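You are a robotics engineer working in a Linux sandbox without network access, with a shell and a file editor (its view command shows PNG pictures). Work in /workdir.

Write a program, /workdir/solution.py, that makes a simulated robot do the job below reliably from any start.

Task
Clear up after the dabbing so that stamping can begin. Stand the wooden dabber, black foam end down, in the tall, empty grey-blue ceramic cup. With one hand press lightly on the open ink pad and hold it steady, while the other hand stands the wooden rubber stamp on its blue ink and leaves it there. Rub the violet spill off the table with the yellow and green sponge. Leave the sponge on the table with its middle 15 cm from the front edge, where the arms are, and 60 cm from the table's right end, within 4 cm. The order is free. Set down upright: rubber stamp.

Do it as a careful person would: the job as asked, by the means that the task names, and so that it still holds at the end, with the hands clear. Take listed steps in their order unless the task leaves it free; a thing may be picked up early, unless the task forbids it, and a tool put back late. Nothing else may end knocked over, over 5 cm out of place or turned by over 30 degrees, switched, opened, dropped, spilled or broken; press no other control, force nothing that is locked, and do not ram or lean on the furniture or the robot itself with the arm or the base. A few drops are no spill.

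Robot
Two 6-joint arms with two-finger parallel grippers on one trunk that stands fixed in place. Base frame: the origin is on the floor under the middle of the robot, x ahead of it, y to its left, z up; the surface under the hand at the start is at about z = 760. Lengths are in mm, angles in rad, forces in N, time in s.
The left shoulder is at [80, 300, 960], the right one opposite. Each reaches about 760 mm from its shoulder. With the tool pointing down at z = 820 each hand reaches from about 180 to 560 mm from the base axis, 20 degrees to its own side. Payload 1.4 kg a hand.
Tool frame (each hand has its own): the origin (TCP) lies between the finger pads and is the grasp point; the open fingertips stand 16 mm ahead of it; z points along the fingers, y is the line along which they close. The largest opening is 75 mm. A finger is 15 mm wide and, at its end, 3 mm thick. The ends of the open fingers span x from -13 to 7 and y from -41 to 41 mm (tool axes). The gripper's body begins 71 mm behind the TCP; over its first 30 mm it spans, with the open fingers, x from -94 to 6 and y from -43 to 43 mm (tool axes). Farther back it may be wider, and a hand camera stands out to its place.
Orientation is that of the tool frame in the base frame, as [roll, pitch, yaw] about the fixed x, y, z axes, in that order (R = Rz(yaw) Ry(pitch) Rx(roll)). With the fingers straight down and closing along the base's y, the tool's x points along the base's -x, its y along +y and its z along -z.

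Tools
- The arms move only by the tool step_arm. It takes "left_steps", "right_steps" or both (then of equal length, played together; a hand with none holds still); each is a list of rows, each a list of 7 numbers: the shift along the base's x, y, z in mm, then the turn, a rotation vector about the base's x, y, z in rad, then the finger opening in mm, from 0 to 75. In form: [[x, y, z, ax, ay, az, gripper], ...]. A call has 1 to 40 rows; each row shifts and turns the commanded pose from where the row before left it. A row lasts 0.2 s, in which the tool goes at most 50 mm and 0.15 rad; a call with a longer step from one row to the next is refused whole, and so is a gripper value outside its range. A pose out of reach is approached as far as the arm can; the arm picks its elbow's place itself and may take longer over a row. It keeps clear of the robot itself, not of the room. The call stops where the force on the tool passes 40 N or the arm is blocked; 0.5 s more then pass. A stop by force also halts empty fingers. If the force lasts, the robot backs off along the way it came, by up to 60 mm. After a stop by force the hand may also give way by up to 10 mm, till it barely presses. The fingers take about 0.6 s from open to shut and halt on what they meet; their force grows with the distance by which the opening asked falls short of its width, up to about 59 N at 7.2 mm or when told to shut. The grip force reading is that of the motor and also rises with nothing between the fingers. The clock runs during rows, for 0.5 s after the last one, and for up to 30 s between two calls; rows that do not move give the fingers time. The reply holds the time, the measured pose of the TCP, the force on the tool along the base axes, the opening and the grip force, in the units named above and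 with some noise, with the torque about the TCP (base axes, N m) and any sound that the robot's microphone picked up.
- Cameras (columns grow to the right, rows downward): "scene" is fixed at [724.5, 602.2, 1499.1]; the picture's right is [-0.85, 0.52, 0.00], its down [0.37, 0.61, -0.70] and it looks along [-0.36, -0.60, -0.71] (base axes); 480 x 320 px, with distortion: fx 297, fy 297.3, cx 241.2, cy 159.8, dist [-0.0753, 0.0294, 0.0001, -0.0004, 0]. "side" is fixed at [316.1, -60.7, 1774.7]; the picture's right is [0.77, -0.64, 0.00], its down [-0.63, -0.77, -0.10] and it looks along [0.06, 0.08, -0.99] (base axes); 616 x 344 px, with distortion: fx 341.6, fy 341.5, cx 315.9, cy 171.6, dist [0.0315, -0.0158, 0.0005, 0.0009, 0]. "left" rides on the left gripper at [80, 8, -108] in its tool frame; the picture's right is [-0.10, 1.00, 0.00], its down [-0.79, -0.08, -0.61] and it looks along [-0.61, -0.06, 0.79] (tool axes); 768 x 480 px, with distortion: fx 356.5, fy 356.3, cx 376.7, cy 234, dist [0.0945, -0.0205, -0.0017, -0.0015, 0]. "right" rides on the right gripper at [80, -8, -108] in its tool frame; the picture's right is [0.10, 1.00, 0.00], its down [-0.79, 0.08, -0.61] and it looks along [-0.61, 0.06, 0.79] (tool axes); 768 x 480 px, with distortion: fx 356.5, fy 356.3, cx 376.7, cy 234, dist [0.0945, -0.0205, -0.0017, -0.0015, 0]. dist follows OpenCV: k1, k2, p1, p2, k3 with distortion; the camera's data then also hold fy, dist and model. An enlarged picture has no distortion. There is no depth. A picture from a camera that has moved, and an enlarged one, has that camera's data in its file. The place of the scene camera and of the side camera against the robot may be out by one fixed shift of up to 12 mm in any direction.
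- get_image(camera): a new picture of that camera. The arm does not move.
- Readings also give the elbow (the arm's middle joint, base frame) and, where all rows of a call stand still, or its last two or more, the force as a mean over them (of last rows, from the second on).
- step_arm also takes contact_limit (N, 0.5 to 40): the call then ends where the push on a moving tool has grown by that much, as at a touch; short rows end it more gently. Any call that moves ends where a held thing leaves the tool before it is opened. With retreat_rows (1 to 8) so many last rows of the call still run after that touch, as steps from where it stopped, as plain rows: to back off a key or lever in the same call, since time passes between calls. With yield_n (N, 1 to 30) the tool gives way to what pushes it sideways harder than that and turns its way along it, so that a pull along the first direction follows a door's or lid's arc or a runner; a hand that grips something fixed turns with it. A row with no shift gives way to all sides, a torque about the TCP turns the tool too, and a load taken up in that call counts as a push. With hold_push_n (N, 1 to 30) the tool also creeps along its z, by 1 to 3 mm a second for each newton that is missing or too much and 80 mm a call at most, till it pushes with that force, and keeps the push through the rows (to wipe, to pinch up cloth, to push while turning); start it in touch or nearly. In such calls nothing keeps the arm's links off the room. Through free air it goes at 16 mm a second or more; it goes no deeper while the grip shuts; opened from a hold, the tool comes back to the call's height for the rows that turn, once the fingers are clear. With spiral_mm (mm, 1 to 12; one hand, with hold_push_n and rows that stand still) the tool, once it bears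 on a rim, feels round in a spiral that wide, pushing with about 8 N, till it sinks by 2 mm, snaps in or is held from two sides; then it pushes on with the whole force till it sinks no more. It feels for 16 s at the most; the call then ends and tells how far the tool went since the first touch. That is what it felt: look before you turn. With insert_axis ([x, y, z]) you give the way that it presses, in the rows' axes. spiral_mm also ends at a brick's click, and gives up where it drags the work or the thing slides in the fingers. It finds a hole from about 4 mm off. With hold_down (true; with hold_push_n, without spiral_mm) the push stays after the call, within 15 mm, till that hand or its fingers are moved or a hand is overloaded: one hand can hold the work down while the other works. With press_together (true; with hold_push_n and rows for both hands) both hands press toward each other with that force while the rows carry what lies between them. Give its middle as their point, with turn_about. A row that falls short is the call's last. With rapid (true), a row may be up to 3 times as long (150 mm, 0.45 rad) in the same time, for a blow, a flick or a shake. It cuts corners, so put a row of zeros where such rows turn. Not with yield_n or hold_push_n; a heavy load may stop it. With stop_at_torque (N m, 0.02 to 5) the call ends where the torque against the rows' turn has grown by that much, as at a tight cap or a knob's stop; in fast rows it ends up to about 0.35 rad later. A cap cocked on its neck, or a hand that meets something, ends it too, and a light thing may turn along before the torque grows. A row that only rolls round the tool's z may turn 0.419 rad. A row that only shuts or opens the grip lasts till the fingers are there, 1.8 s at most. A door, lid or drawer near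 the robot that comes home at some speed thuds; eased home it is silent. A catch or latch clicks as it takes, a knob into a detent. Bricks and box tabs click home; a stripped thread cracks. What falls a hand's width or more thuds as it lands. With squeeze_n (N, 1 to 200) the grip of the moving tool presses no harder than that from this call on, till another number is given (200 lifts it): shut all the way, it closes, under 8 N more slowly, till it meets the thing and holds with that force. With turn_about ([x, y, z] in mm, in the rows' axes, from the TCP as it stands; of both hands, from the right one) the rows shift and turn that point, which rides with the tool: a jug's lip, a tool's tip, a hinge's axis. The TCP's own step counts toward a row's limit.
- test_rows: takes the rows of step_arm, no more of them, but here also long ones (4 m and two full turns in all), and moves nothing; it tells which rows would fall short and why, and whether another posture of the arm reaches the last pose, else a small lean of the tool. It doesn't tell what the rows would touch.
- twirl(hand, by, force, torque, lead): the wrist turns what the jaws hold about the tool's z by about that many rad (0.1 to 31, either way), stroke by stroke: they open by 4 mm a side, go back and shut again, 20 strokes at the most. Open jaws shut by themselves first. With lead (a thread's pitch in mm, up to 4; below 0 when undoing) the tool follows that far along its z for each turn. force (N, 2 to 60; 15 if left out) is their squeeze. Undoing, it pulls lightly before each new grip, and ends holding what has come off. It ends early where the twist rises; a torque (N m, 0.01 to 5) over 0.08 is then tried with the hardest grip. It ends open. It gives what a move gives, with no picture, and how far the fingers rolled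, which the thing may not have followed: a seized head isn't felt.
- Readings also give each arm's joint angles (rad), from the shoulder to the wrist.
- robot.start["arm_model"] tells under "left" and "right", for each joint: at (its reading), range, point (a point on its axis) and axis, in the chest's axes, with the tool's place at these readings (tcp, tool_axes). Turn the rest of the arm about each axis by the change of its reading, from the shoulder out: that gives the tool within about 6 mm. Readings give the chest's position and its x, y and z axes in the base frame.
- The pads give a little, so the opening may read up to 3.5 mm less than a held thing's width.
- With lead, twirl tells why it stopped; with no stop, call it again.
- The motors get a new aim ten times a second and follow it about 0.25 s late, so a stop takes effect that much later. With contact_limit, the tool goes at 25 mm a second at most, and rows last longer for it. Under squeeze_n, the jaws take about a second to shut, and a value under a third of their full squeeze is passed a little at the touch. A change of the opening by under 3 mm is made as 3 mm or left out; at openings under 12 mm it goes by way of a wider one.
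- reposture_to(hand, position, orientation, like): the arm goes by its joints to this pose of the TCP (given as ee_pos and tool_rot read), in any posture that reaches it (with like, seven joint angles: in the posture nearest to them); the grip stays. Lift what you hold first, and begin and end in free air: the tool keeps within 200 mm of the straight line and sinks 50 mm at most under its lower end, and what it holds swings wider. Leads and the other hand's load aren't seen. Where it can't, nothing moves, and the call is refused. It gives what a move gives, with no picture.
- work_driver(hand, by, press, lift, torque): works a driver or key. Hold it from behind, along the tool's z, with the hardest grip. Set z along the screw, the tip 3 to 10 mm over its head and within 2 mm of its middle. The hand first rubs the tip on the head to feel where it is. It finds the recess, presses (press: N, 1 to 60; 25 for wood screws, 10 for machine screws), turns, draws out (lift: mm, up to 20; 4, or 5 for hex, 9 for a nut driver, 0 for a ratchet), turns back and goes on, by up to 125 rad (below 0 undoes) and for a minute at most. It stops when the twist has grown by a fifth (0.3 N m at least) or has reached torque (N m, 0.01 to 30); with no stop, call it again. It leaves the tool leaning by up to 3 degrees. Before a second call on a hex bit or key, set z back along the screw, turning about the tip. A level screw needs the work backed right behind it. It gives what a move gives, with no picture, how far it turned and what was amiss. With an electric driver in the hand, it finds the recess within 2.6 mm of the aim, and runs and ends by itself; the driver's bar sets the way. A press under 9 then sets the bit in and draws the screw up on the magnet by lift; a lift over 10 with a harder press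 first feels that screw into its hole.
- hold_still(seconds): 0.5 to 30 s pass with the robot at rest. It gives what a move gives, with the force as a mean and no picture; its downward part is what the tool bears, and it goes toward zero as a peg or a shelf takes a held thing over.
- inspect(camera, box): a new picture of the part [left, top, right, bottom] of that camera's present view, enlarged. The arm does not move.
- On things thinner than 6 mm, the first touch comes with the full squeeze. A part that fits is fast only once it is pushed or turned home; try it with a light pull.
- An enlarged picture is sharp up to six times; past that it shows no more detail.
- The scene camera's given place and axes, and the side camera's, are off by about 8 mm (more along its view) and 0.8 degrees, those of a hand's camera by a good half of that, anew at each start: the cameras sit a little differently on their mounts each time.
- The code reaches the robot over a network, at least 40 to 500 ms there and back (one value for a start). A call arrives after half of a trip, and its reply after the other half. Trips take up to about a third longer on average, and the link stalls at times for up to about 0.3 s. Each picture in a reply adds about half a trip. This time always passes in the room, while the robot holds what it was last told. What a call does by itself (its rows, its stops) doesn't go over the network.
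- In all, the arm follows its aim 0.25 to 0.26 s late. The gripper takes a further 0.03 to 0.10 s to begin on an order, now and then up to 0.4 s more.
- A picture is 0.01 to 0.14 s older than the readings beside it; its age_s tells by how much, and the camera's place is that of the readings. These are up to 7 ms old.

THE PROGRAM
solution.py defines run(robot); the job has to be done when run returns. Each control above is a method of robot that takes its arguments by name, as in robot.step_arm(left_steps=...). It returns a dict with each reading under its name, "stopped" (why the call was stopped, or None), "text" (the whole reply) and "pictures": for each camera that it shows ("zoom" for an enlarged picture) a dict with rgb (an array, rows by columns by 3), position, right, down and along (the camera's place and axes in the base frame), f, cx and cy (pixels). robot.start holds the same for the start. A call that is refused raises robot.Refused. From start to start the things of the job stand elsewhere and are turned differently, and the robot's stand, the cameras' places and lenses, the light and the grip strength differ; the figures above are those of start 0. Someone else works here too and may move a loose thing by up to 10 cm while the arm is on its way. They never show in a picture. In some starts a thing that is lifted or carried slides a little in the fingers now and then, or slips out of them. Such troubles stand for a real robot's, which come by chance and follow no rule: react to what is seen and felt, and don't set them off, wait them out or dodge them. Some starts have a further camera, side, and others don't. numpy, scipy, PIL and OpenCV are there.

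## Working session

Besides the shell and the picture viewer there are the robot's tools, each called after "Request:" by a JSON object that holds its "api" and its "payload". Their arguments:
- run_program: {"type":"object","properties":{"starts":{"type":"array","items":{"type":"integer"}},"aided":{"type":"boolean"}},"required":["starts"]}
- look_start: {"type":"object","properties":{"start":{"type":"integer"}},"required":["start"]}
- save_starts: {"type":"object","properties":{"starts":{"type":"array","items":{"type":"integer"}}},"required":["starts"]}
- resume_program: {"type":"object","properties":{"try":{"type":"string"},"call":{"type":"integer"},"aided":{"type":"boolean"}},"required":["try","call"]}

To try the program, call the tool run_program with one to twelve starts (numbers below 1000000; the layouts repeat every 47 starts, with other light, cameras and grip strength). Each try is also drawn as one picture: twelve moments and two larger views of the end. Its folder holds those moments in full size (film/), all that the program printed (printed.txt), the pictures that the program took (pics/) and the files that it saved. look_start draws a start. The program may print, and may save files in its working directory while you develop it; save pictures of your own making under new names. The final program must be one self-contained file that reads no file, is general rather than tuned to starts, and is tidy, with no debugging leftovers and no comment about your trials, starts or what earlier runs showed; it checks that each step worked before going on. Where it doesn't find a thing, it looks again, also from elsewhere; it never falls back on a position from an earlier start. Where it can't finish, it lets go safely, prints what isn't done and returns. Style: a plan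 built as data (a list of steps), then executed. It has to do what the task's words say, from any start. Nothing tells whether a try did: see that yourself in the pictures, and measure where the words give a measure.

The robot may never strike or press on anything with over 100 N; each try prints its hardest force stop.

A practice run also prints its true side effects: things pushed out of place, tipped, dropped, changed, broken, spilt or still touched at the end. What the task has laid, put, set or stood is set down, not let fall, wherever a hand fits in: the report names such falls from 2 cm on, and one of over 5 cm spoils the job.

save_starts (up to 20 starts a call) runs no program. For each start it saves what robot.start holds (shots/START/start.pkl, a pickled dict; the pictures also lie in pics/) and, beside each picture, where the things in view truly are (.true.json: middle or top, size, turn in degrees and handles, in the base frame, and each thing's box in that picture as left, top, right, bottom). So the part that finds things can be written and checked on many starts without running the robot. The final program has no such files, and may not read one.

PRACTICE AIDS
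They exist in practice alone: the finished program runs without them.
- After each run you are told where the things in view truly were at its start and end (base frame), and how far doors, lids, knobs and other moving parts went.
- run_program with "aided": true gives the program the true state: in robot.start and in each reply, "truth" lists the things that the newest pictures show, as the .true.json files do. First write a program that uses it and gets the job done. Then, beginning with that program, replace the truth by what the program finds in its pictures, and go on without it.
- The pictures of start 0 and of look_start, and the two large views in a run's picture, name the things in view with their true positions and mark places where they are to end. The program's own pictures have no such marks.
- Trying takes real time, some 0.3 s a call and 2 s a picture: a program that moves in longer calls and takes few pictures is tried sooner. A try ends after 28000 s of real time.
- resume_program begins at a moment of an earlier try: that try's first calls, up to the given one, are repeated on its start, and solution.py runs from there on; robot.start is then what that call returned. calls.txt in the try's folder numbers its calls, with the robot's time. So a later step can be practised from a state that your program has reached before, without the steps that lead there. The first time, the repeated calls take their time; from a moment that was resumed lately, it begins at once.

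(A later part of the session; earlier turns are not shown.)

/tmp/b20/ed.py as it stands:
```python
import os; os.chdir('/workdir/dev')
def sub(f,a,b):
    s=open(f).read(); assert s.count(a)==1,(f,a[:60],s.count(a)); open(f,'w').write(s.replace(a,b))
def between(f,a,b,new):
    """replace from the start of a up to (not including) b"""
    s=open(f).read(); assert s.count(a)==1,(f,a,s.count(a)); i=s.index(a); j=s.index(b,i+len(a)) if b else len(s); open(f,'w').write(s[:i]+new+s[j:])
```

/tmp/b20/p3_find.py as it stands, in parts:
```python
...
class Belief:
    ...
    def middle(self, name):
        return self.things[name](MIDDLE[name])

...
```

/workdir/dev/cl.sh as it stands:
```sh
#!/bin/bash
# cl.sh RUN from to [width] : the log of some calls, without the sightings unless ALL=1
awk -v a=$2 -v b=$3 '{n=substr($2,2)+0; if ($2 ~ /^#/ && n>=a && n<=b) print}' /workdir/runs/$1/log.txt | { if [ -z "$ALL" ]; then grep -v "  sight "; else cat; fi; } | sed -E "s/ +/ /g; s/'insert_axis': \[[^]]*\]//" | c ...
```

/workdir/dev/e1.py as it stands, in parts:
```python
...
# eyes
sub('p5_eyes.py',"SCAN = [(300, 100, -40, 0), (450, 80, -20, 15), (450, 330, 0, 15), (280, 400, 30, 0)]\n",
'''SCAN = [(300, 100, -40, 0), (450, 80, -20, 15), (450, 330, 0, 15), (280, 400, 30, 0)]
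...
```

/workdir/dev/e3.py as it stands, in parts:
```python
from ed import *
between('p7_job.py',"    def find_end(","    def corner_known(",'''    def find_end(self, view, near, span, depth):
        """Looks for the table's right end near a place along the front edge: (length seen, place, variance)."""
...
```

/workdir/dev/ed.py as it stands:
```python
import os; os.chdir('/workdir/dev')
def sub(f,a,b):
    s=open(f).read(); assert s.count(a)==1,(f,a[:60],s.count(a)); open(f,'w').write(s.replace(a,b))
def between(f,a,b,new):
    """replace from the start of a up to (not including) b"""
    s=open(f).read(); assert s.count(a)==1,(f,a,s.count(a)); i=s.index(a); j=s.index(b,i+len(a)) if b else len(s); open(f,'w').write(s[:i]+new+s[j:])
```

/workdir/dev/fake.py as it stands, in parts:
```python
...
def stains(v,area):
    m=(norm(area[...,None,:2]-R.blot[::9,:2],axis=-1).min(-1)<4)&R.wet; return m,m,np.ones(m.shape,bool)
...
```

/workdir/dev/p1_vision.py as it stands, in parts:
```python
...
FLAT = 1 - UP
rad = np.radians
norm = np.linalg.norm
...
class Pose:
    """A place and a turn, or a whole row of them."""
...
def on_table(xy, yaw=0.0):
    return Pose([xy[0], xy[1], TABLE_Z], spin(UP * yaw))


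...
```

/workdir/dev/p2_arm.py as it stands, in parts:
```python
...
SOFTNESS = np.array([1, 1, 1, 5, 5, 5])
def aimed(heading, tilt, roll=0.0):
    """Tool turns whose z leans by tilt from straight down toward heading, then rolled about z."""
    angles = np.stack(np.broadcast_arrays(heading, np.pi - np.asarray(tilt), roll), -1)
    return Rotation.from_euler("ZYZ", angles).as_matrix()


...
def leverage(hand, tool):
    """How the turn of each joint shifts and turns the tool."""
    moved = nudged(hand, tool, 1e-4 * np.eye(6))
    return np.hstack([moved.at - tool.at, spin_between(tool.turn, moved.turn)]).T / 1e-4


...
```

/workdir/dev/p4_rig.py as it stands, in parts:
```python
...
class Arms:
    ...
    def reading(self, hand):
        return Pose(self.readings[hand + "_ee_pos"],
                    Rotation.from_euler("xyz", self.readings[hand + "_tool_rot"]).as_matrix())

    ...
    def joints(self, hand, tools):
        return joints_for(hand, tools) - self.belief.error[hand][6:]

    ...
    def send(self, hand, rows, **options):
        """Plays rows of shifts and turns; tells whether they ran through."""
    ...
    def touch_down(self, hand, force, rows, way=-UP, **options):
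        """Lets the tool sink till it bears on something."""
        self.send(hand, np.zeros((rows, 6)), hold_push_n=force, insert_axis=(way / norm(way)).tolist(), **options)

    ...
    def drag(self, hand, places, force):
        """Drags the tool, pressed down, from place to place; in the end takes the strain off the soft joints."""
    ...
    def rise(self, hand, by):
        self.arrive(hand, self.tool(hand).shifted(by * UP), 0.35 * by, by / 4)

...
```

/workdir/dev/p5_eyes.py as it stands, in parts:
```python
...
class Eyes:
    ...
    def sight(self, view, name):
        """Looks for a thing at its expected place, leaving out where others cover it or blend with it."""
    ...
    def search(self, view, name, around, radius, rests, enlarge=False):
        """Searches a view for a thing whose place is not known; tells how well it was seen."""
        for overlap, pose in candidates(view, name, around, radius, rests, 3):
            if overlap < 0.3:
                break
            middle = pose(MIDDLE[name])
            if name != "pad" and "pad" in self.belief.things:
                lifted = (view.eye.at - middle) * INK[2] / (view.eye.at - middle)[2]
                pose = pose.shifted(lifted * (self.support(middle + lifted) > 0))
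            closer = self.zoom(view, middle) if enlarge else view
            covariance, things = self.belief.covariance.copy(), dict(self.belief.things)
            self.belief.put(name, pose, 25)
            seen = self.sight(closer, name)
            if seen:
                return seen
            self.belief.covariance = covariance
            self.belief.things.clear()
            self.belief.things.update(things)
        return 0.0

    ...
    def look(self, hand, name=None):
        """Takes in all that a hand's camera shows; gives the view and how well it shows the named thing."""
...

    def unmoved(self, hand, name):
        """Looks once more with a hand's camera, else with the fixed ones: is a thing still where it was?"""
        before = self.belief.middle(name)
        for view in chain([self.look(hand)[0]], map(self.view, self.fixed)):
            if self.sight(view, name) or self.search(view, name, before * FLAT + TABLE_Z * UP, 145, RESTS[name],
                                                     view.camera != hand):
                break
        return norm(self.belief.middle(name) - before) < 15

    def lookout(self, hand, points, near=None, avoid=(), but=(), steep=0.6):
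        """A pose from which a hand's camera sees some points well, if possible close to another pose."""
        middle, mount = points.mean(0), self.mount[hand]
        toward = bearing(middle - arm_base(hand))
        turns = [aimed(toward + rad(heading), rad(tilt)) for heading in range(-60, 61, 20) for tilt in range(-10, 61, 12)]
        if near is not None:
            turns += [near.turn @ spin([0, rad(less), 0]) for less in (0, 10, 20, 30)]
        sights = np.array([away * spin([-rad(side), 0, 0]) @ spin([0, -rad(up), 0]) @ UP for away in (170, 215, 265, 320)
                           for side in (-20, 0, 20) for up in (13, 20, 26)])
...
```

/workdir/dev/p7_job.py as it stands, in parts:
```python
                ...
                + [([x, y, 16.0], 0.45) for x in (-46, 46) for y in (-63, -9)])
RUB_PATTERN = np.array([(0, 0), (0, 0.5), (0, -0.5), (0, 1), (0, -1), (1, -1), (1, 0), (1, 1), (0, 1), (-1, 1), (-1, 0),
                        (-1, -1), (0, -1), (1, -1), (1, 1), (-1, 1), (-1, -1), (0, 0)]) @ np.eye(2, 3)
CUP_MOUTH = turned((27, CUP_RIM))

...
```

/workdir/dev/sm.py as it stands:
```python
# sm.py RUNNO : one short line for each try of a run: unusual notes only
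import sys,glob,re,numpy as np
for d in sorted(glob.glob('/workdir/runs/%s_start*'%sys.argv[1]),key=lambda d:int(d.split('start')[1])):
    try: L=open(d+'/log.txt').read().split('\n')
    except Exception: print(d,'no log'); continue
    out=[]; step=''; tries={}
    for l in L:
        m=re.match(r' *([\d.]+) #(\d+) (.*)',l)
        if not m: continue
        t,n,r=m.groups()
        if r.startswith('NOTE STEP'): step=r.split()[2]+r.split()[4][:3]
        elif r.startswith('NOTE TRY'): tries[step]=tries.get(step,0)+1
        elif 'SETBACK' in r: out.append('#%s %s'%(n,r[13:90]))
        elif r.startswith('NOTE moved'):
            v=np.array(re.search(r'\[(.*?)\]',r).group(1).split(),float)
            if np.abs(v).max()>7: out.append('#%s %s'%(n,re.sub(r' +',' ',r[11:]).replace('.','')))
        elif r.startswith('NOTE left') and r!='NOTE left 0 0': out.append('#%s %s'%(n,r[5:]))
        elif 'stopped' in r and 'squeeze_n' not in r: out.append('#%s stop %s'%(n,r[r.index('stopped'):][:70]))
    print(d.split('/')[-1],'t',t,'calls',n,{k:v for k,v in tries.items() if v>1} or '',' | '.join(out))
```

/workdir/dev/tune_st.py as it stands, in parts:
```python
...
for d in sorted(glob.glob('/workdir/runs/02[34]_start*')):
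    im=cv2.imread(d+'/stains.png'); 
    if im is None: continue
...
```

View /workdir/dev/v.png

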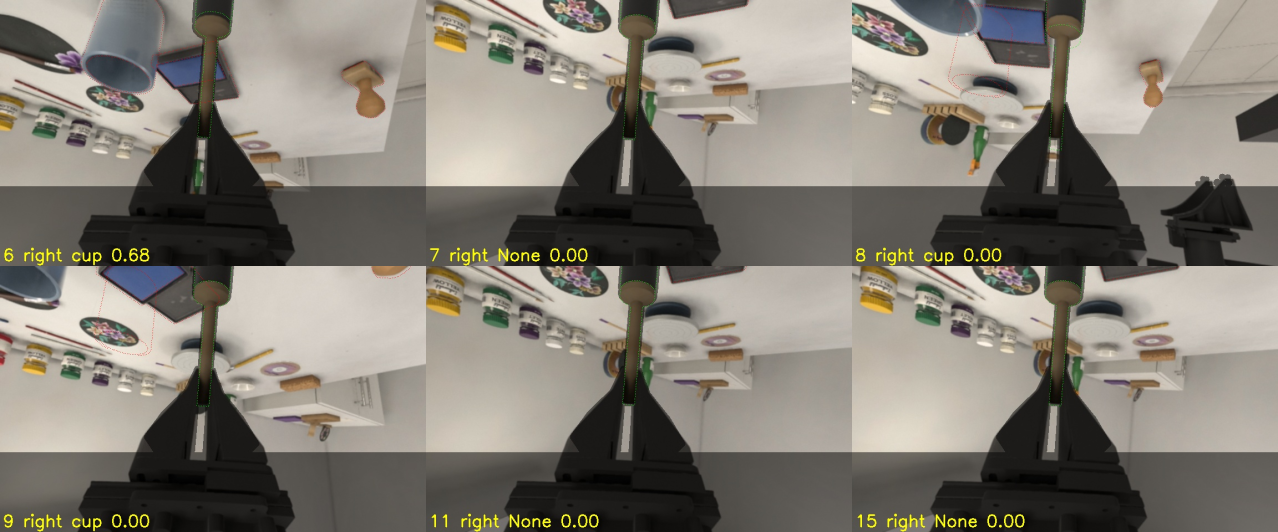

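```bash
cd /workdir/dev && python3 - <<'E'
from ed import *
between('p5_eyes.py','    def unmoved(','    def lookout(','''    def unmoved(self, hand, name):
        """Looks once more with a hand's camera, else with the fixed ones: is a thing still where it was?"""
        before, views = self.belief.middle(name), []
        for view in chain([self.look(hand)[0]], map(self.view, self.fixed)):
            if self.sight(view, name):
                break
            views.append(view)
        else:
            for view in reversed(views):
                if self.search(view, name, on_table(before).at, 145, RESTS[name], view.camera != hand):
                    break
        return norm(self.belief.middle(name) - before) < 15

''')
sub('p5_eyes.py','''            if name != "pad" and "pad" in self.belief.things:
''','''            if name not in ("pad", "cup") and "pad" in self.belief.things:
''')
between('p7_job.py','RUB_PATTERN = ','CUP_MOUTH','''# Strokes across the blot, then a loop round it, and a wider one for what the wet strokes have pushed out.
LOOP = np.array([(1, -1, 0), (1, 0, 0), (1, 1, 0), (0, 1, 0), (-1, 1, 0), (-1, 0, 0), (-1, -1, 0), (0, -1, 0)])
RUB_PATTERN = np.vstack([np.outer([0, 0.4, -0.4, 0.7, -0.7], [0, 1, 0]), 0.7 * LOOP, 1.15 * LOOP, 1.15 * LOOP[:2], [0, 0, 0]])
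''')
E
./fk | tail; echo "dict(plan=['LOOK','CORNER','SPILL','SPONGE'])" > cfg.txt
```

```text
47 of 47
```

Request:
{"api": "run_program", "payload": {"starts": [128,135,136,115,132,123], "aided": true}}

```text
start 128: the program ran to its end; ended at 153 s after 115 calls; force stops 0; side effects: none; picture: runs/031_start128/film.png
truly, at the start (base frame, mm): varnish dabber middle [388.0, 228.0, 810.0], turned -78.0 degrees; brush pot middle [666.0, -57.0, 807.0], turned -34.0 degrees; rubber stamp middle [561.0, 270.0, 799.0], turned -161.0 degrees; ink pad middle [585.0, 98.0, 768.0], turned 13.0 degrees; ink pad top [593.0, 63.0, 774.0], turned 13.0 degrees; sponge middle [382.0, -232.0, 776.0]; craft table top [738.0, -50.0, 760.0], turned -90.0 degrees; paint rag middle [687.0, -466.0, 761.0], its own corners [[606.0, -399.0, 761.0], [625.0, -546.0, 763.0], [767.0, -531.0, 767.0], [754.0, -386.0, 762.0]], 100% lying open; yellow wide brush middle [710.0, 409.0, 765.0], turned 3.0 degrees; turntable plate middle [750.0, 280.0, 801.0], turned to -0.0 degrees (shut 0.0, open 360.0); paint palette middle [744.0, -247.0, 765.0], turned -89.0 degrees; painting turntable middle [750.0, 280.0, 776.0], turned -90.0 degrees; old silver disc middle [690.0, 530.0, 761.0], turned -78.0 degrees; yellow wide brush bristles middle [803.0, 414.0, 766.0], turned to 0.3 degrees (shut 0.0, open 65.0)
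truly, at the end (base frame, mm): varnish dabber middle [388.0, 228.0, 810.0], turned -78.0 degrees; brush pot middle [666.0, -57.0, 807.0], turned -34.0 degrees; rubber stamp middle [561.0, 270.0, 799.0], turned -161.0 degrees; ink pad middle [585.0, 98.0, 768.0], turned 13.0 degrees; ink pad top [593.0, 63.0, 774.0], turned 13.0 degrees; sponge middle [496.0, -262.0, 776.0]; craft table top [738.0, -50.0, 760.0], turned -90.0 degrees
truly, parts that move: turntable plate turns from 0 (shut) to 360 (open) degrees: -0 at the start, -0 to -0 on the way, -0 at the end; yellow wide brush bristles turns from 0 (shut) to 65 (open) degrees: 0.3 at the start, 0.3 to 0.3 on the way, 0.3 at the end; brown flat brush bristles turns from 0 (shut) to 65 (open) degrees: 0.2 at the start, 0.2 to 0.2 on the way, 0.2 at the end

start 135: the program ran to its end; ended at 185 s after 119 calls; force stops 0; side effects: none; picture: runs/031_start135/film.png
truly, at the start (base frame, mm): varnish dabber middle [318.0, 72.0, 810.0], turned 177.0 degrees; brush pot middle [626.0, -39.0, 807.0], turned -120.0 degrees; rubber stamp middle [515.0, 328.0, 799.0], turned -72.0 degrees; ink pad middle [532.0, 116.0, 768.0], turned -47.0 degrees; ink pad top [506.0, 91.0, 774.0], turned -47.0 degrees; sponge middle [380.0, -230.0, 776.0]; craft table top [688.0, -50.0, 760.0], turned -90.0 degrees; yellow wide brush middle [660.0, 409.0, 765.0], turned 3.0 degrees; paint rag middle [637.0, -466.0, 761.0], its own corners [[556.0, -399.0, 761.0], [575.0, -546.0, 763.0], [717.0, -531.0, 767.0], [704.0, -386.0, 762.0]], 100% lying open; turntable plate middle [700.0, 280.0, 801.0], turned to -0.0 degrees (shut 0.0, open 360.0); paint palette middle [694.0, -247.0, 765.0], turned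 -89.0 degrees; painting turntable middle [700.0, 280.0, 776.0], turned -90.0 degrees; old silver disc middle [640.0, 530.0, 761.0], turned -78.0 degrees; yellow wide brush bristles middle [753.0, 414.0, 766.0], turned to 0.3 degrees (shut 0.0, open 65.0); rinse jar middle [770.0, -415.0, 805.0], turned -90.0 degrees; half-painted disc middle [746.0, -69.0, 761.0], turned 12.0 degrees
truly, at the end (base frame, mm): varnish dabber middle [318.0, 72.0, 810.0], turned 177.0 degrees; brush pot middle [626.0, -39.0, 807.0], turned -120.0 degrees; rubber stamp middle [515.0, 328.0, 799.0], turned -72.0 degrees; ink pad middle [532.0, 116.0, 768.0], turned -47.0 degrees; ink pad top [506.0, 91.0, 774.0], turned -47.0 degrees; sponge middle [449.0, -261.0, 776.0]; craft table top [688.0, -50.0, 760.0], turned -90.0 degrees; paint rag middle [637.0, -466.0, 761.0], its own corners [[556.0, -399.0, 761.0], [575.0, -546.0, 763.0], [717.0, -531.0, 767.0], [704.0, -386.0, 762.0]], 100% lying open
truly, parts that move: turntable plate turns from 0 (shut) to 360 (open) degrees: -0 at the start, -0 to -0 on the way, -0 at the end; yellow wide brush bristles turns from 0 (shut) to 65 (open) degrees: 0.3 at the start, 0.3 to 0.3 on the way, 0.3 at the end; brown flat brush bristles turns from 0 (shut) to 65 (open) degrees: 0.2 at the start, 0.2 to 0.2 on the way, 0.2 at the end

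start 136: the program ran to its end; ended at 186 s after 138 calls; force stops 1, the hardest at 40 N; side effects: none; picture: runs/031_start136/film.png
truly, at the start (base frame, mm): varnish dabber middle [373.0, 186.0, 810.0], turned 28.0 degrees; brush pot middle [555.0, -37.0, 807.0], turned 90.0 degrees; rubber stamp middle [513.0, 244.0, 799.0], turned 94.0 degrees; ink pad middle [680.0, 125.0, 768.0], turned 179.0 degrees; ink pad top [681.0, 161.0, 774.0], turned 179.0 degrees; sponge middle [550.0, -194.0, 776.0]; craft table top [738.0, -50.0, 760.0], turned -90.0 degrees; yellow wide brush middle [710.0, 409.0, 765.0], turned 3.0 degrees; paint rag middle [687.0, -466.0, 761.0], its own corners [[606.0, -399.0, 761.0], [625.0, -546.0, 763.0], [767.0, -531.0, 767.0], [754.0, -386.0, 762.0]], 100% lying open; turntable plate middle [750.0, 280.0, 801.0], turned to -0.0 degrees (shut 0.0, open 360.0); painting turntable middle [750.0, 280.0, 776.0], turned -90.0 degrees; paint palette middle [744.0, -247.0, 765.0], turned -89.0 degrees; old silver disc middle [690.0, 530.0, 761.0], turned -78.0 degrees; yellow wide brush bristles middle [803.0, 414.0, 766.0], turned to 0.3 degrees (shut 0.0, open 65.0); rinse jar middle [820.0, -415.0, 805.0], turned -90.0 degrees
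truly, at the end (base frame, mm): varnish dabber middle [373.0, 186.0, 810.0], turned 28.0 degrees; brush pot middle [556.0, -37.0, 807.0], turned 90.0 degrees; rubber stamp middle [513.0, 244.0, 799.0], turned 94.0 degrees; ink pad middle [680.0, 125.0, 768.0], turned 179.0 degrees; ink pad top [681.0, 161.0, 774.0], turned 179.0 degrees; sponge middle [498.0, -247.0, 776.0]; craft table top [738.0, -50.0, 760.0], turned -90.0 degrees
truly, parts that move: turntable plate turns from 0 (shut) to 360 (open) degrees: -0 at the start, -0 to -0 on the way, -0 at the end; yellow wide brush bristles turns from 0 (shut) to 65 (open) degrees: 0.3 at the start, 0.3 to 0.3 on the way, 0.3 at the end; brown flat brush bristles turns from 0 (shut) to 65 (open) degrees: 0.2 at the start, 0.2 to 0.2 on the way, 0.2 at the end; blue round brush bristles turns from 0 (shut) to 65 (open) degrees: 0.3 at the start, 0.3 to 0.3 on the way, 0.3 at the end
rub the spill off: the right arm was stopped: stopped in row 3 (right hand): the force on the tool passed its limit at 40 N (the readings are from after the stop); the commanded pose is now the measured one

start 115: the program ran to its end; ended at 222 s after 132 calls; force stops 1, the hardest at 40 N; side effects: none; picture: runs/031_start115/film.png
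truly, at the start (base frame, mm): varnish dabber middle [529.0, 24.0, 810.0], turned -106.0 degrees; brush pot middle [585.0, -103.0, 807.0], turned 83.0 degrees; rubber stamp middle [584.0, 277.0, 799.0], turned 87.0 degrees; ink pad middle [675.0, 119.0, 768.0], turned 95.0 degrees; ink pad top [711.0, 122.0, 774.0], turned 95.0 degrees; sponge middle [511.0, -234.0, 776.0]; craft table top [738.0, -50.0, 760.0], turned -90.0 degrees; paint rag middle [687.0, -466.0, 761.0], its own corners [[606.0, -399.0, 761.0], [625.0, -546.0, 763.0], [767.0, -531.0, 767.0], [754.0, -386.0, 762.0]], 100% lying open; yellow wide brush middle [710.0, 409.0, 765.0], turned 3.0 degrees; turntable plate middle [750.0, 280.0, 801.0], turned to -0.0 degrees (shut 0.0, open 360.0); paint palette middle [744.0, -247.0, 765.0], turned -89.0 degrees; painting turntable middle [750.0, 280.0, 776.0], turned -90.0 degrees; old silver disc middle [690.0, 530.0, 761.0], turned -78.0 degrees; yellow wide brush bristles middle [803.0, 414.0, 766.0], turned to 0.3 degrees (shut 0.0, open 65.0); rinse jar middle [820.0, -415.0, 805.0], turned -90.0 degrees
truly, at the end (base frame, mm): varnish dabber middle [529.0, 24.0, 810.0], turned -106.0 degrees; brush pot middle [585.0, -103.0, 807.0], turned 83.0 degrees; rubber stamp middle [584.0, 277.0, 799.0], turned 87.0 degrees; ink pad middle [675.0, 119.0, 768.0], turned 95.0 degrees; ink pad top [711.0, 122.0, 774.0], turned 95.0 degrees; sponge middle [504.0, -261.0, 776.0]; craft table top [738.0, -50.0, 760.0], turned -90.0 degrees
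truly, parts that move: turntable plate turns from 0 (shut) to 360 (open) degrees: -0 at the start, -0 to -0 on the way, -0 at the end; yellow wide brush bristles turns from 0 (shut) to 65 (open) degrees: 0.3 at the start, 0.3 to 0.3 on the way, 0.3 at the end; brown flat brush bristles turns from 0 (shut) to 65 (open) degrees: 0.2 at the start, 0.2 to 0.2 on the way, 0.2 at the end; blue round brush bristles turns from 0 (shut) to 65 (open) degrees: 0.3 at the start, 0.3 to 0.3 on the way, 0.3 at the end
rub the spill off: the right arm was stopped: stopped in row 3 (right hand): the force on the tool passed its limit at 40 N (the readings are from after the stop); the commanded pose is now the measured one

start 132: the program ran to its end; ended at 153 s after 120 calls; force stops 0; side effects: none; picture: runs/031_start132/film.png
truly, at the start (base frame, mm): varnish dabber middle [449.0, 155.0, 810.0], turned 111.0 degrees; brush pot middle [693.0, -24.0, 807.0], turned 112.0 degrees; rubber stamp middle [605.0, 285.0, 799.0], turned -16.0 degrees; ink pad middle [584.0, 139.0, 768.0], turned 84.0 degrees; ink pad top [620.0, 135.0, 774.0], turned 84.0 degrees; sponge middle [524.0, -328.0, 776.0]; craft table top [788.0, -100.0, 760.0], turned -90.0 degrees; yellow wide brush middle [760.0, 359.0, 765.0], turned 3.0 degrees; old silver disc middle [740.0, 480.0, 761.0], turned -78.0 degrees; paint palette middle [794.0, -297.0, 765.0], turned -89.0 degrees; paint rag middle [737.0, -516.0, 761.0], its own corners [[656.0, -449.0, 761.0], [675.0, -596.0, 763.0], [817.0, -581.0, 767.0], [804.0, -436.0, 762.0]], 100% lying open; turntable plate middle [800.0, 230.0, 801.0], turned to -0.0 degrees (shut 0.0, open 360.0); painting turntable middle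 [800.0, 230.0, 776.0], turned -90.0 degrees
truly, at the end (base frame, mm): varnish dabber middle [449.0, 155.0, 810.0], turned 111.0 degrees; brush pot middle [693.0, -24.0, 807.0], turned 112.0 degrees; rubber stamp middle [605.0, 285.0, 799.0], turned -16.0 degrees; ink pad middle [584.0, 139.0, 768.0], turned 84.0 degrees; ink pad top [620.0, 135.0, 774.0], turned 84.0 degrees; sponge middle [550.0, -315.0, 776.0]; craft table top [788.0, -100.0, 760.0], turned -90.0 degrees
truly, parts that move: turntable plate turns from 0 (shut) to 360 (open) degrees: -0 at the start, -0 to -0 on the way, -0 at the end; brown flat brush bristles turns from 0 (shut) to 65 (open) degrees: 0.2 at the start, 0.2 to 0.2 on the way, 0.2 at the end

start 123: the program ran to its end; ended at 163 s after 117 calls; force stops 0; side effects: none; picture: runs/031_start123/film.png
truly, at the start (base frame, mm): varnish dabber middle [435.0, 85.0, 810.0], turned 173.0 degrees; brush pot middle [620.0, -2.0, 807.0], turned 8.0 degrees; rubber stamp middle [447.0, 164.0, 799.0], turned -52.0 degrees; ink pad middle [602.0, 140.0, 768.0], turned -167.0 degrees; ink pad top [594.0, 175.0, 774.0], turned -167.0 degrees; sponge middle [520.0, -267.0, 776.0]; craft table top [738.0, -100.0, 760.0], turned -90.0 degrees; yellow wide brush middle [710.0, 359.0, 765.0], turned 3.0 degrees; old silver disc middle [690.0, 480.0, 761.0], turned -78.0 degrees; turntable plate middle [750.0, 230.0, 801.0], turned to -0.0 degrees (shut 0.0, open 360.0); paint palette middle [744.0, -297.0, 765.0], turned -89.0 degrees; painting turntable middle [750.0, 230.0, 776.0], turned -90.0 degrees; paint rag middle [687.0, -516.0, 761.0], its own corners [[606.0, -449.0, 761.0], [625.0, -596.0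, 763.0], [767.0, -581.0, 767.0], [754.0, -436.0, 762.0]], 100% lying open; sanding block middle [700.0, 610.0, 775.0], turned -5.0 degrees
truly, at the end (base frame, mm): varnish dabber middle [435.0, 85.0, 810.0], turned 173.0 degrees; brush pot middle [620.0, -2.0, 807.0], turned 8.0 degrees; rubber stamp middle [447.0, 164.0, 799.0], turned -52.0 degrees; ink pad middle [602.0, 140.0, 768.0], turned -167.0 degrees; ink pad top [594.0, 175.0, 774.0], turned -167.0 degrees; sponge middle [491.0, -309.0, 776.0]; craft table top [738.0, -100.0, 760.0], turned -90.0 degrees
truly, parts that move: turntable plate turns from 0 (shut) to 360 (open) degrees: -0 at the start, -0 to -0 on the way, -0 at the end; brown flat brush bristles turns from 0 (shut) to 65 (open) degrees: 0.2 at the start, 0.2 to 0.2 on the way, 0.2 at the end; blue round brush bristles turns from 0 (shut) to 65 (open) degrees: 0.3 at the start, 0.3 to 0.3 on the way, 0.3 at the end
```

```bash
cd /workdir/dev && python3 sm.py 031; cat > st2.py <<'E'
import cv2,numpy as np,sys,glob
rows=[]
for r in sorted(glob.glob('/workdir/runs/%s_start*'%sys.argv[1])):
    im=cv2.imread(r+'/stains.png'); h=im.shape[0]//2
    row=im[:h,:11*h].copy(); cv2.putText(row,r.split('_')[-1],(2,14),0,.5,(0,0,255),1); rows.append(np.pad(row,((0,0),(0,11*h-row.shape[1]),(0,0))))
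cv2.imwrite('v.png',cv2.resize(np.vstack(rows),None,fx=.75,fy=.75,interpolation=cv2.INTER_AREA))
E
python3 st2.py 031
```

```text
031_start115 t 221.9 calls 132  #83 stop stopped in row 3 (right hand): the force on the tool passed its limit  | #84 the right arm was stopped: stopped in row 3 (right hand): the force on the to
031_start123 t 162.7 calls 117  
031_start128 t 152.6 calls 115  #112 left 0 2
031_start132 t 152.9 calls 120  
031_start135 t 184.5 calls 119  #39 stop stopped in row 4 (right hand): the held thing left the tool; the comma
031_start136 t 186.0 calls 138  #87 stop stopped in row 3 (right hand): the force on the tool passed its limit  | #88 the right arm was stopped: stopped in row 3 (right hand): the force on the to
```

View /workdir/dev/v.png

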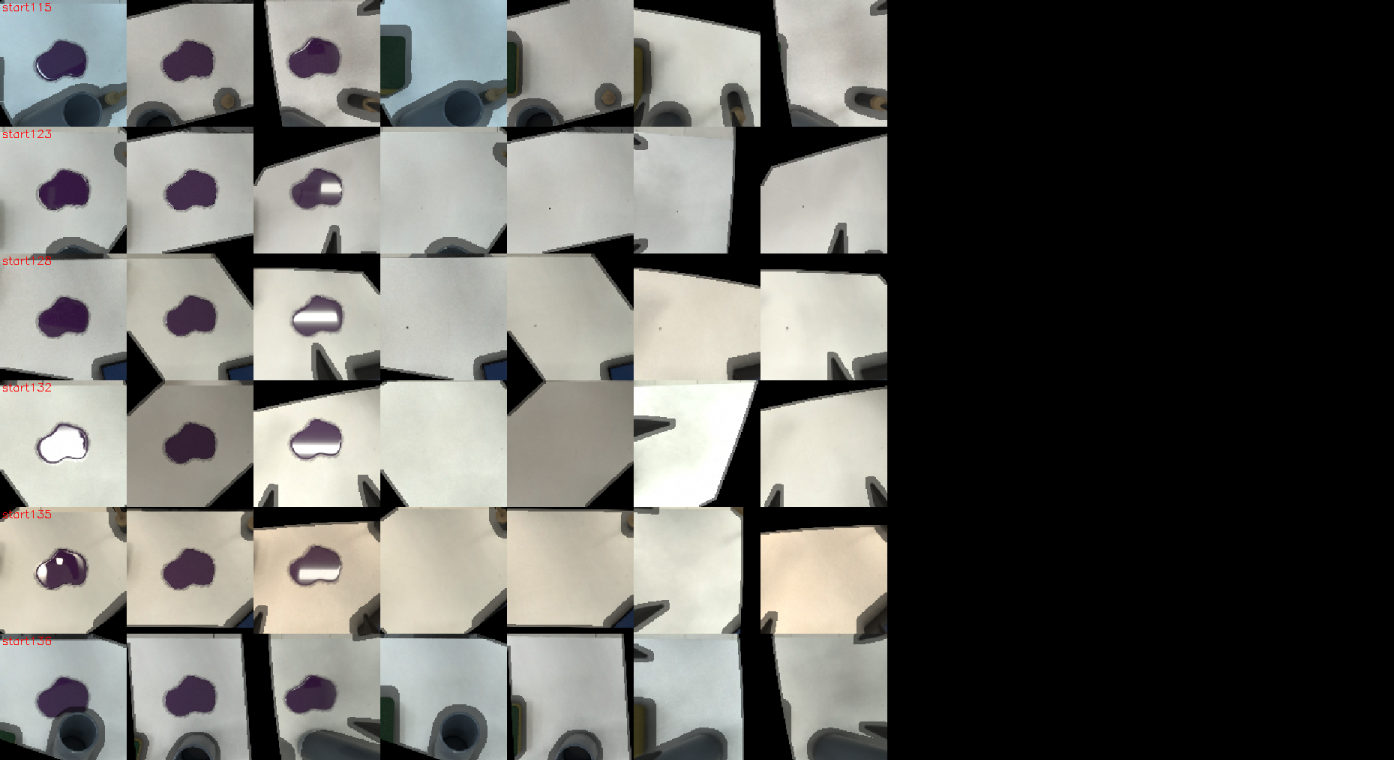

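```bash
cd /workdir/dev && ./cl.sh 031_start136 38 92 150 | cut -c1-125 | sed 's/ w .*{/ {/; s/ w [0-9. ]*$//'; ./cl.sh 031_start115 72 86 150 | cut -c1-125| sed 's/ w .*{/ {/; s/ w [0-9. ]*$//'
```

```text
 40.5 #38 look 8 right None 0.00 cam [-0.3 1.9 1.9] [-0.9 -0.7 1.9 -1.3 1.9 1.6] 
 42.3 #39 r 5 [ 4.9 18.1 -34.3] -> [ 555.2 -195.7 785.4] F [ 4.1 -1.7 0. ]
 43.4 #40 r 2 [-5.3 0.1 -6. ] -> [ 549.3 -195.3 777.2] F [ 0.2 -1.6 1.5]
 46.2 #41 r 5 [0. 0. 0.] -> [ 550.7 -194.4 778.7] F [-2.8 0. 1.7] {'squeeze_n': 35} 
 47.9 #42 r 5 [-0.3 -0. 40.4] -> [ 542.4 -195.1 803. ] F [-1.2 0.4 -1.8]
 48.9 #43 r 2 [ 8. 0.7 16.1] -> [ 549.4 -195.3 818.2] F [-5.2 -0.4 -1.3]
 48.9 #44 look 9 right None 0.00 cam [-0.2 1.7 1.7] [-0.9 -0.7 1.9 -1.3 1.9 1.6] load 0.36 at [13.2 0. 16.9] axis [-64.9 -0. 
 48.9 #44 NOTE rub [0.7 0.7 0.8 0.8 0.4 0. 0. 0. 0. 0. 0. 0. 0. 0. 0. 0. 0. 0. 0. 0. 0. 0.4 0.4 0.8]
 56.1 #45 r 30 [-99.3 142. 5.2] -> [456.5 -52.2 838.7] F [-1.2 -0.2 1.3]
 57.1 #46 r 2 [ -6.4 -1.1 -15.3] -> [450.5 -54. 822.7] F [ 0.1 -0.4 1.7]
 58.5 #47 r 4 [ 8.5 6.1 -27.7] -> [455.7 -49.9 794. ] F [-4.5 -4.4 3.4]
 59.3 #48 r 1 [3.3 2. 1. ] -> [458.7 -47.8 794.2] F [-5.2 -4.3 1.2]
 65.9 #49 r 30 [0. 0. 0.] -> [454.6 -50.3 776. ] F [2.5 1. 5.3] {'hold_push_n': 1.0, } 
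 66.9 #50 r 2 [ 0.8 16. 0. ] -> [454. -46.9 776.1] F [-2.6 -4.9 6.7]
 67.9 #51 r 2 [ 1. 10.8 0. ] -> [453.7 -43.4 776.4] F [-1.7 -5.6 6.6]
 69.3 #52 r 4 [ -8.7 -27.9 0. ] -> [450.1 -48.9 777.2] F [5.2 2.7 3.6]
 70.5 #53 r 3 [ -4. -19. 0.] -> [446.6 -60. 777.3] F [5. 4.1 2.9]
 71.5 #54 r 2 [-0.7 -9.7 0. ] -> [445.5 -65.3 776.9] F [3.7 4.6 3. ]
 73.3 #55 r 6 [14.2 44.8 0. ] -> [447.8 -53.7 775.7] F [-1.4 -4.7 5.9]
 74.7 #56 r 4 [ 9.5 28.4 0. ] -> [456.2 -38.8 775.3] F [-3.2 -7.8 9.1]
 75.7 #57 r 2 [ 1.9 15.8 0. ] -> [461.1 -22.7 775.7] F [-3.8 -8.2 8.1]
 78.0 #58 r 8 [-20.5 -62.4 0. ] -> [451.6 -41.7 777.5] F [3.5 5.2 2.8]
 79.5 #59 r 5 [ -8.5 -36.9 0. ] -> [442.9 -72.5 776.5] F [2.7 4. 1.7]
 80.6 #60 r 2 [ -0.3 -11. 0. ] -> [441.6 -83.4 776.2] F [3.3 5.4 1.7]
 81.6 #61 r 2 [15.8 -6.1 0. ] -> [449.4 -94.7 775.8] F [-4.9 1.3 5.9]
 83.2 #62 r 5 [10.7 36.3 0. ] -> [451.2 -86.8 774. ] F [-6. -4.8 10.7]
 84.4 #63 r 3 [ 7.1 24.3 0. ] -> [457.6 -78.2 774. ] F [-4.5 -5.9 9.6]
 85.4 #64 r 2 [ 1.3 17.1 0. ] -> [464.4 -59.6 774.9] F [-3.7 -7.5 8.8]
 87.0 #65 r 5 [ 0.2 37.1 0. ] -> [466.6 -23.7 776.2] F [-2.4 -7.1 7.2]
 88.0 #66 r 2 [-8.6 3.5 0. ] -> [463.7 -16.1 777.1] F [-0.1 -5.5 6.8]
 89.2 #67 r 3 [-20.5 -0.2 0. ] -> [451.6 -6.2 777.4] F [5.3 0.9 4.7]
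 90.2 #68 r 2 [-7.2 -8.5 0. ] -> [445.9 -7.2 778.4] F [5.2 2.9 4.1]
 91.8 #69 r 5 [-11.3 -41.4 0. ] -> [430.6 -26.1 778.3] F [3.2 4.6 3.3]
 93.0 #70 r 3 [ 4.2 -19.2 0. ] -> [430.9 -38.4 777.1] F [1.8 6. 2.4]
 94.0 #71 r 2 [ 4.3 -8.8 0. ] -> [432.4 -46.7 776.6] F [0.3 5.4 3.9]
 95.4 #72 r 4 [ -5. -34.6 0. ] -> [431.4 -83.1 776.2] F [1.3 4.6 3.2]
 96.4 #73 r 2 [11.4 -2.5 0. ] -> [436.4 -89.9 775.6] F [-3.3 1.6 5.8]
 97.8 #74 r 4 [ 25. -23.1 0. ] -> [ 457.8 -115.1 774.6] F [-3.9 1.5 6.6]
 99.7 #75 r 6 [ 4.1 49.6 0. ] -> [ 458.6 -104.4 773.5] F [-5.2 -6.7 8.9]
 101.1 #76 r 4 [ 2.2 33.4 0. ] -> [464.4 -71.8 774.9] F [-2.8 -6.7 7.5]
 102.5 #77 r 4 [-4.9 28.4 0. ] -> [462.7 -42.3 776.2] F [-1.8 -6.3 7.7]
 104.1 #78 r 5 [ 7.4 41.7 0. ] -> [468.1 -3.4 776.3] F [-3.4 -7.3 8.4]
 105.5 #79 r 4 [-29. 10.5 0. ] -> [449.7 16. 777.7] F [5.1 0.7 3.8]
 106.5 #80 r 2 [-9.2 -7.5 0. ] -> [443.4 16. 778.4] F [6.1 1.5 4.4]
 108.7 #81 r 8 [-18.7 -62. 0. ] -> [418.1 -17.6 778. ] F [3.5 6. 2.2]
 109.9 #82 r 3 [ 6.8 -24.2 0. ] -> [421.8 -35.2 776.6] F [0.8 5.7 5.1]
 110.9 #83 r 2 [ 4.1 -9.4 0. ] -> [425.6 -45.5 776. ] F [0.7 5. 4.1]
 112.9 #84 r 7 [-13.1 -54.2 0. ] -> [ 419.4 -104.3 774.9] F [2.1 5.8 2.9]
 114.1 #85 r 3 [18.3 -2.4 0. ] -> [ 427.3 -111.4 774. ] F [-6.6 0.3 9.2]
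 115.1 #86 r 2 [8.9 3.9 0. ] -> [ 431.4 -111.8 773.2] F [-6.7 -1.1 9.3]
 116.2 #87 r 4 [30.4 -1.5 0. ] -> [ 437. -109.3 776.7] F [-1.7 -0.2 2.3] w 26.6 17.2 stopped in row 3 (right hand): the force
 117.6 #88 l 1 [0 0 0] -> [260.3 330.8 974.9] F [ 0.6 -0.4 -0.3] {'seconds': 0.8} 
 117.6 #88 r 1 [0 0 0] -> [ 437.1 -109.2 776.8] F [-1.6 -0.4 1.7] {'seconds': 0.8} 
 117.6 #88 NOTE SETBACK the right arm was stopped: stopped in row 3 (right hand): the force on the tool passed its limit at 4
 119.8 #89 r 8 [25.8 13.8 30.6] -> [ 456.5 -100.9 797.8] F [ 2. 2.4 -5.2]
 121.0 #90 r 3 [-19.6 -8.5 19.9] -> [ 443.2 -108.1 818.7] F [ 5.4 5.1 -4.1]
 114.2 #72 r 7 [ 0.9 54.7 0. ] -> [476.6 -85.2 778.8] F [-6.4 -7.3 9.3]
 116.0 #73 r 4 [-1.6 33.3 0. ] -> [481. -50.4 779.9] F [-2.6 -6.3 8. ]
 117.9 #74 r 5 [-20.3 36. 0. ] -> [463.5 -7.9 782.5] F [ 1.6 -3.6 6.4]
 119.2 #75 r 2 [-5.1 12.4 0. ] -> [458.4 3.1 782.4] F [-0.6 -5.7 7.2]
 120.9 #76 r 4 [-32.3 3.4 0. ] -> [434.1 17.8 783.1] F [5.9 0.9 4.3]
 122.2 #77 r 2 [-6.9 -9.4 0. ] -> [427.6 15.1 784.2] F [6. 2.4 3.5]
 124.5 #78 r 7 [ -1.7 -60.3 0. ] -> [416.7 -21. 784.6] F [3.1 6. 1.8]
 126.0 #79 r 3 [ 7.5 -20.7 0. ] -> [420.9 -38.3 782.9] F [-0.3 5. 4.2]
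 128.3 #80 r 7 [ 4.5 -59.1 0. ] -> [ 429.7 -101.2 782.9] F [0.3 5.6 3.5]
 129.9 #81 r 3 [19.9 3.4 0. ] -> [ 438.5 -104.9 780.6] F [-8.8 1.5 10.2]
 131.2 #82 r 2 [9.5 6. 0. ] -> [ 443. -103.9 779.7] F [-9.2 -2. 10.4]
 132.7 #83 r 4 [31.3 6. 0. ] -> [ 451.5 -100.3 784. ] F [-1.2 0. 1.7] w 25.9 17.8 stopped in row 3 (right hand): the force on
 134.4 #84 l 1 [0 0 0] -> [260.6 330.4 975.3] F [ 0.5 -0.2 0. ] {'seconds': 0.8} 
 134.4 #84 r 1 [0 0 0] -> [ 451.7 -100.1 784.2] F [-0.9 0. 2.5] {'seconds': 0.8} 
 134.4 #84 NOTE SETBACK the right arm was stopped: stopped in row 3 (right hand): the force on the tool passed its limit at 4
 136.7 #85 r 7 [25.2 13. 30.1] -> [471.6 -90.6 805.6] F [-2.4 -1. -1.5]
 138.3 #86 r 3 [-20.1 -9.6 18.4] -> [ 453.4 -101. 821.7] F [ 5.5 3.6 -3. ]
```

```bash
cd /workdir/dev && python3 - <<'E'
from ed import *
between('p2_arm.py','def sinking(','def joint_slack','''def give(hand, tool):
    """How the soft joints let the tool give way to a force, up to a factor."""
    levers = leverage(hand, tool)[:3]
    return (levers * SOFTNESS) @ levers.T


def sinking(hand, tool):
    """The shift, 1 mm deep, to command for a push straight down: the soft joints give way aslant."""
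    way = give(hand, tool)[2]
    return -way / way[2]


''')
between('p4_rig.py','    def drag(','    def rise(','''    def drag(self, hand, places, force):
        """Drags the tool, pressed down, from place to place; in the end takes the strain off the soft joints.

        A drag away from the arm would make the tool dig in, so it is eased up while it is strained that way.
        """
        soft = give(hand, self.tool(hand))
        digging = np.append(np.linalg.solve(soft[:2, :2], soft[2, :2]), 0)
        strain = np.zeros(3)

        def push(shift):
            path = np.linspace(strain, strain + shift, int(norm(shift) / 9) + 2)
            lift = (path @ digging * 20 / np.maximum(norm(path * FLAT, axis=1), 20)).clip(0)
            path[1:, 2] = lift[1:]
            before = self.reading(hand).at
            through = self.send(hand, np.pad(np.diff(path, axis=0), ((0, 0), (0, 3))))
            return through, (path[-1] - (self.reading(hand).at - before) * FLAT) * through

        for place in places:
            for share in (1.0, 0.85, 0.85):
                shift = share * (place - self.tool(hand).at) * FLAT
                if norm(shift) < 9 or norm(strain + shift * 0.2) > 70:
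                    break
                through, strain = push(shift)
                if not through or self.tool(hand).at[2] > place[2] + 9 + strain[2]:
                    self.touch_down(hand, force, 5, sinking(hand, self.tool(hand)))
        push(-strain)

''')
from p2_arm import *
for t in (0,15,30):
    tool=Pose([450,-80,780],aimed(rad(20),rad(t))); s=give('right',tool); print(t,np.round(s/s[2,2],2).tolist(),np.linalg.solve(s[:2,:2],s[2,:2]))
E
```

```text
0 [[1.74, 0.12, 0.31], [0.12, 1.56, 0.2], [0.31, 0.2, 1.0]] [0.17318881 0.1133407 ]
15 [[1.79, 0.21, 0.68], [0.21, 1.56, 0.38], [0.68, 0.38, 1.0]] [0.35498678 0.19804874]
30 [[1.44, 0.17, 0.83], [0.17, 1.32, 0.47], [0.83, 0.47, 1.0]] [0.54373354 0.28252547]
```

Request:
{"api": "run_program", "payload": {"starts": [136,115,130], "aided": true}}

```text
start 136: the program ran to its end; ended at 166 s after 116 calls; force stops 0; side effects: none; picture: runs/032_start136/film.png
truly, at the start (base frame, mm): varnish dabber middle [373.0, 186.0, 810.0], turned 28.0 degrees; brush pot middle [555.0, -37.0, 807.0], turned 90.0 degrees; rubber stamp middle [513.0, 244.0, 799.0], turned 94.0 degrees; ink pad middle [680.0, 125.0, 768.0], turned 179.0 degrees; ink pad top [681.0, 161.0, 774.0], turned 179.0 degrees; sponge middle [550.0, -194.0, 776.0]; craft table top [738.0, -50.0, 760.0], turned -90.0 degrees; yellow wide brush middle [710.0, 409.0, 765.0], turned 3.0 degrees; paint rag middle [687.0, -466.0, 761.0], its own corners [[606.0, -399.0, 761.0], [625.0, -546.0, 763.0], [767.0, -531.0, 767.0], [754.0, -386.0, 762.0]], 100% lying open; turntable plate middle [750.0, 280.0, 801.0], turned to -0.0 degrees (shut 0.0, open 360.0); painting turntable middle [750.0, 280.0, 776.0], turned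 -90.0 degrees; paint palette middle [744.0, -247.0, 765.0], turned -89.0 degrees; old silver disc middle [690.0, 530.0, 761.0], turned -78.0 degrees; yellow wide brush bristles middle [803.0, 414.0, 766.0], turned to 0.3 degrees (shut 0.0, open 65.0); rinse jar middle [820.0, -415.0, 805.0], turned -90.0 degrees
truly, at the end (base frame, mm): varnish dabber middle [373.0, 186.0, 810.0], turned 28.0 degrees; brush pot middle [556.0, -37.0, 807.0], turned 90.0 degrees; rubber stamp middle [513.0, 244.0, 799.0], turned 94.0 degrees; ink pad middle [680.0, 125.0, 768.0], turned 179.0 degrees; ink pad top [681.0, 161.0, 774.0], turned 179.0 degrees; sponge middle [497.0, -249.0, 776.0]; craft table top [738.0, -50.0, 760.0], turned -90.0 degrees
truly, parts that move: turntable plate turns from 0 (shut) to 360 (open) degrees: -0 at the start, -0 to -0 on the way, -0 at the end; yellow wide brush bristles turns from 0 (shut) to 65 (open) degrees: 0.3 at the start, 0.3 to 0.3 on the way, 0.3 at the end; brown flat brush bristles turns from 0 (shut) to 65 (open) degrees: 0.2 at the start, 0.2 to 0.2 on the way, 0.2 at the end

start 115: the program ran to its end; ended at 198 s after 117 calls; force stops 0; side effects: none; picture: runs/032_start115/film.png
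truly, at the start (base frame, mm): varnish dabber middle [529.0, 24.0, 810.0], turned -106.0 degrees; brush pot middle [585.0, -103.0, 807.0], turned 83.0 degrees; rubber stamp middle [584.0, 277.0, 799.0], turned 87.0 degrees; ink pad middle [675.0, 119.0, 768.0], turned 95.0 degrees; ink pad top [711.0, 122.0, 774.0], turned 95.0 degrees; sponge middle [511.0, -234.0, 776.0]; craft table top [738.0, -50.0, 760.0], turned -90.0 degrees; paint rag middle [687.0, -466.0, 761.0], its own corners [[606.0, -399.0, 761.0], [625.0, -546.0, 763.0], [767.0, -531.0, 767.0], [754.0, -386.0, 762.0]], 100% lying open; yellow wide brush middle [710.0, 409.0, 765.0], turned 3.0 degrees; turntable plate middle [750.0, 280.0, 801.0], turned to -0.0 degrees (shut 0.0, open 360.0); paint palette middle [744.0, -247.0, 765.0], turned -89.0 degrees; painting turntable middle [750.0, 280.0, 776.0], turned -90.0 degrees; old silver disc middle [690.0, 530.0, 761.0], turned -78.0 degrees; yellow wide brush bristles middle [803.0, 414.0, 766.0], turned to 0.3 degrees (shut 0.0, open 65.0); rinse jar middle [820.0, -415.0, 805.0], turned -90.0 degrees
truly, at the end (base frame, mm): varnish dabber middle [529.0, 24.0, 810.0], turned -106.0 degrees; brush pot middle [585.0, -103.0, 807.0], turned 83.0 degrees; rubber stamp middle [584.0, 277.0, 799.0], turned 87.0 degrees; ink pad middle [675.0, 119.0, 768.0], turned 95.0 degrees; ink pad top [711.0, 122.0, 774.0], turned 95.0 degrees; sponge middle [509.0, -263.0, 776.0]; craft table top [738.0, -50.0, 760.0], turned -90.0 degrees
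truly, parts that move: turntable plate turns from 0 (shut) to 360 (open) degrees: -0 at the start, -0 to -0 on the way, -0 at the end; yellow wide brush bristles turns from 0 (shut) to 65 (open) degrees: 0.3 at the start, 0.3 to 0.3 on the way, 0.3 at the end; brown flat brush bristles turns from 0 (shut) to 65 (open) degrees: 0.2 at the start, 0.2 to 0.2 on the way, 0.2 at the end; blue round brush bristles turns from 0 (shut) to 65 (open) degrees: 0.3 at the start, 0.3 to 0.3 on the way, 0.3 at the end

start 130: the program ran to its end; ended at 166 s after 110 calls; force stops 0; side effects: none; picture: runs/032_start130/film.png
truly, at the start (base frame, mm): varnish dabber middle [451.0, 69.0, 810.0], turned -158.0 degrees; brush pot middle [649.0, -87.0, 807.0], turned -164.0 degrees; rubber stamp middle [399.0, 241.0, 799.0], turned 56.0 degrees; ink pad middle [586.0, 197.0, 768.0], turned -176.0 degrees; ink pad top [583.0, 233.0, 774.0], turned -176.0 degrees; sponge middle [413.0, -229.0, 776.0]; craft table top [738.0, -50.0, 760.0], turned -90.0 degrees; yellow wide brush middle [710.0, 409.0, 765.0], turned 3.0 degrees; paint rag middle [687.0, -466.0, 761.0], its own corners [[606.0, -399.0, 761.0], [625.0, -546.0, 763.0], [767.0, -531.0, 767.0], [754.0, -386.0, 762.0]], 100% lying open; turntable plate middle [750.0, 280.0, 801.0], turned to -0.0 degrees (shut 0.0, open 360.0); paint palette middle [744.0, -247.0, 765.0], turned -89.0 degrees; painting turntable middle [750.0, 280.0, 776.0], turned -90.0 degrees; old silver disc middle [690.0, 530.0, 761.0], turned -78.0 degrees; yellow wide brush bristles middle [803.0, 414.0, 766.0], turned to 0.3 degrees (shut 0.0, open 65.0); rinse jar middle [820.0, -415.0, 805.0], turned -90.0 degrees
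truly, at the end (base frame, mm): varnish dabber middle [451.0, 69.0, 810.0], turned -158.0 degrees; brush pot middle [649.0, -87.0, 807.0], turned -164.0 degrees; rubber stamp middle [399.0, 241.0, 799.0], turned 56.0 degrees; ink pad middle [586.0, 197.0, 768.0], turned -176.0 degrees; ink pad top [583.0, 233.0, 774.0], turned -176.0 degrees; sponge middle [483.0, -254.0, 776.0]; craft table top [738.0, -50.0, 760.0], turned -90.0 degrees
truly, parts that move: turntable plate turns from 0 (shut) to 360 (open) degrees: -0 at the start, -0 to -0 on the way, -0 at the end; yellow wide brush bristles turns from 0 (shut) to 65 (open) degrees: 0.3 at the start, 0.3 to 0.3 on the way, 0.3 at the end; brown flat brush bristles turns from 0 (shut) to 65 (open) degrees: 0.2 at the start, 0.2 to 0.2 on the way, 0.2 at the end
```

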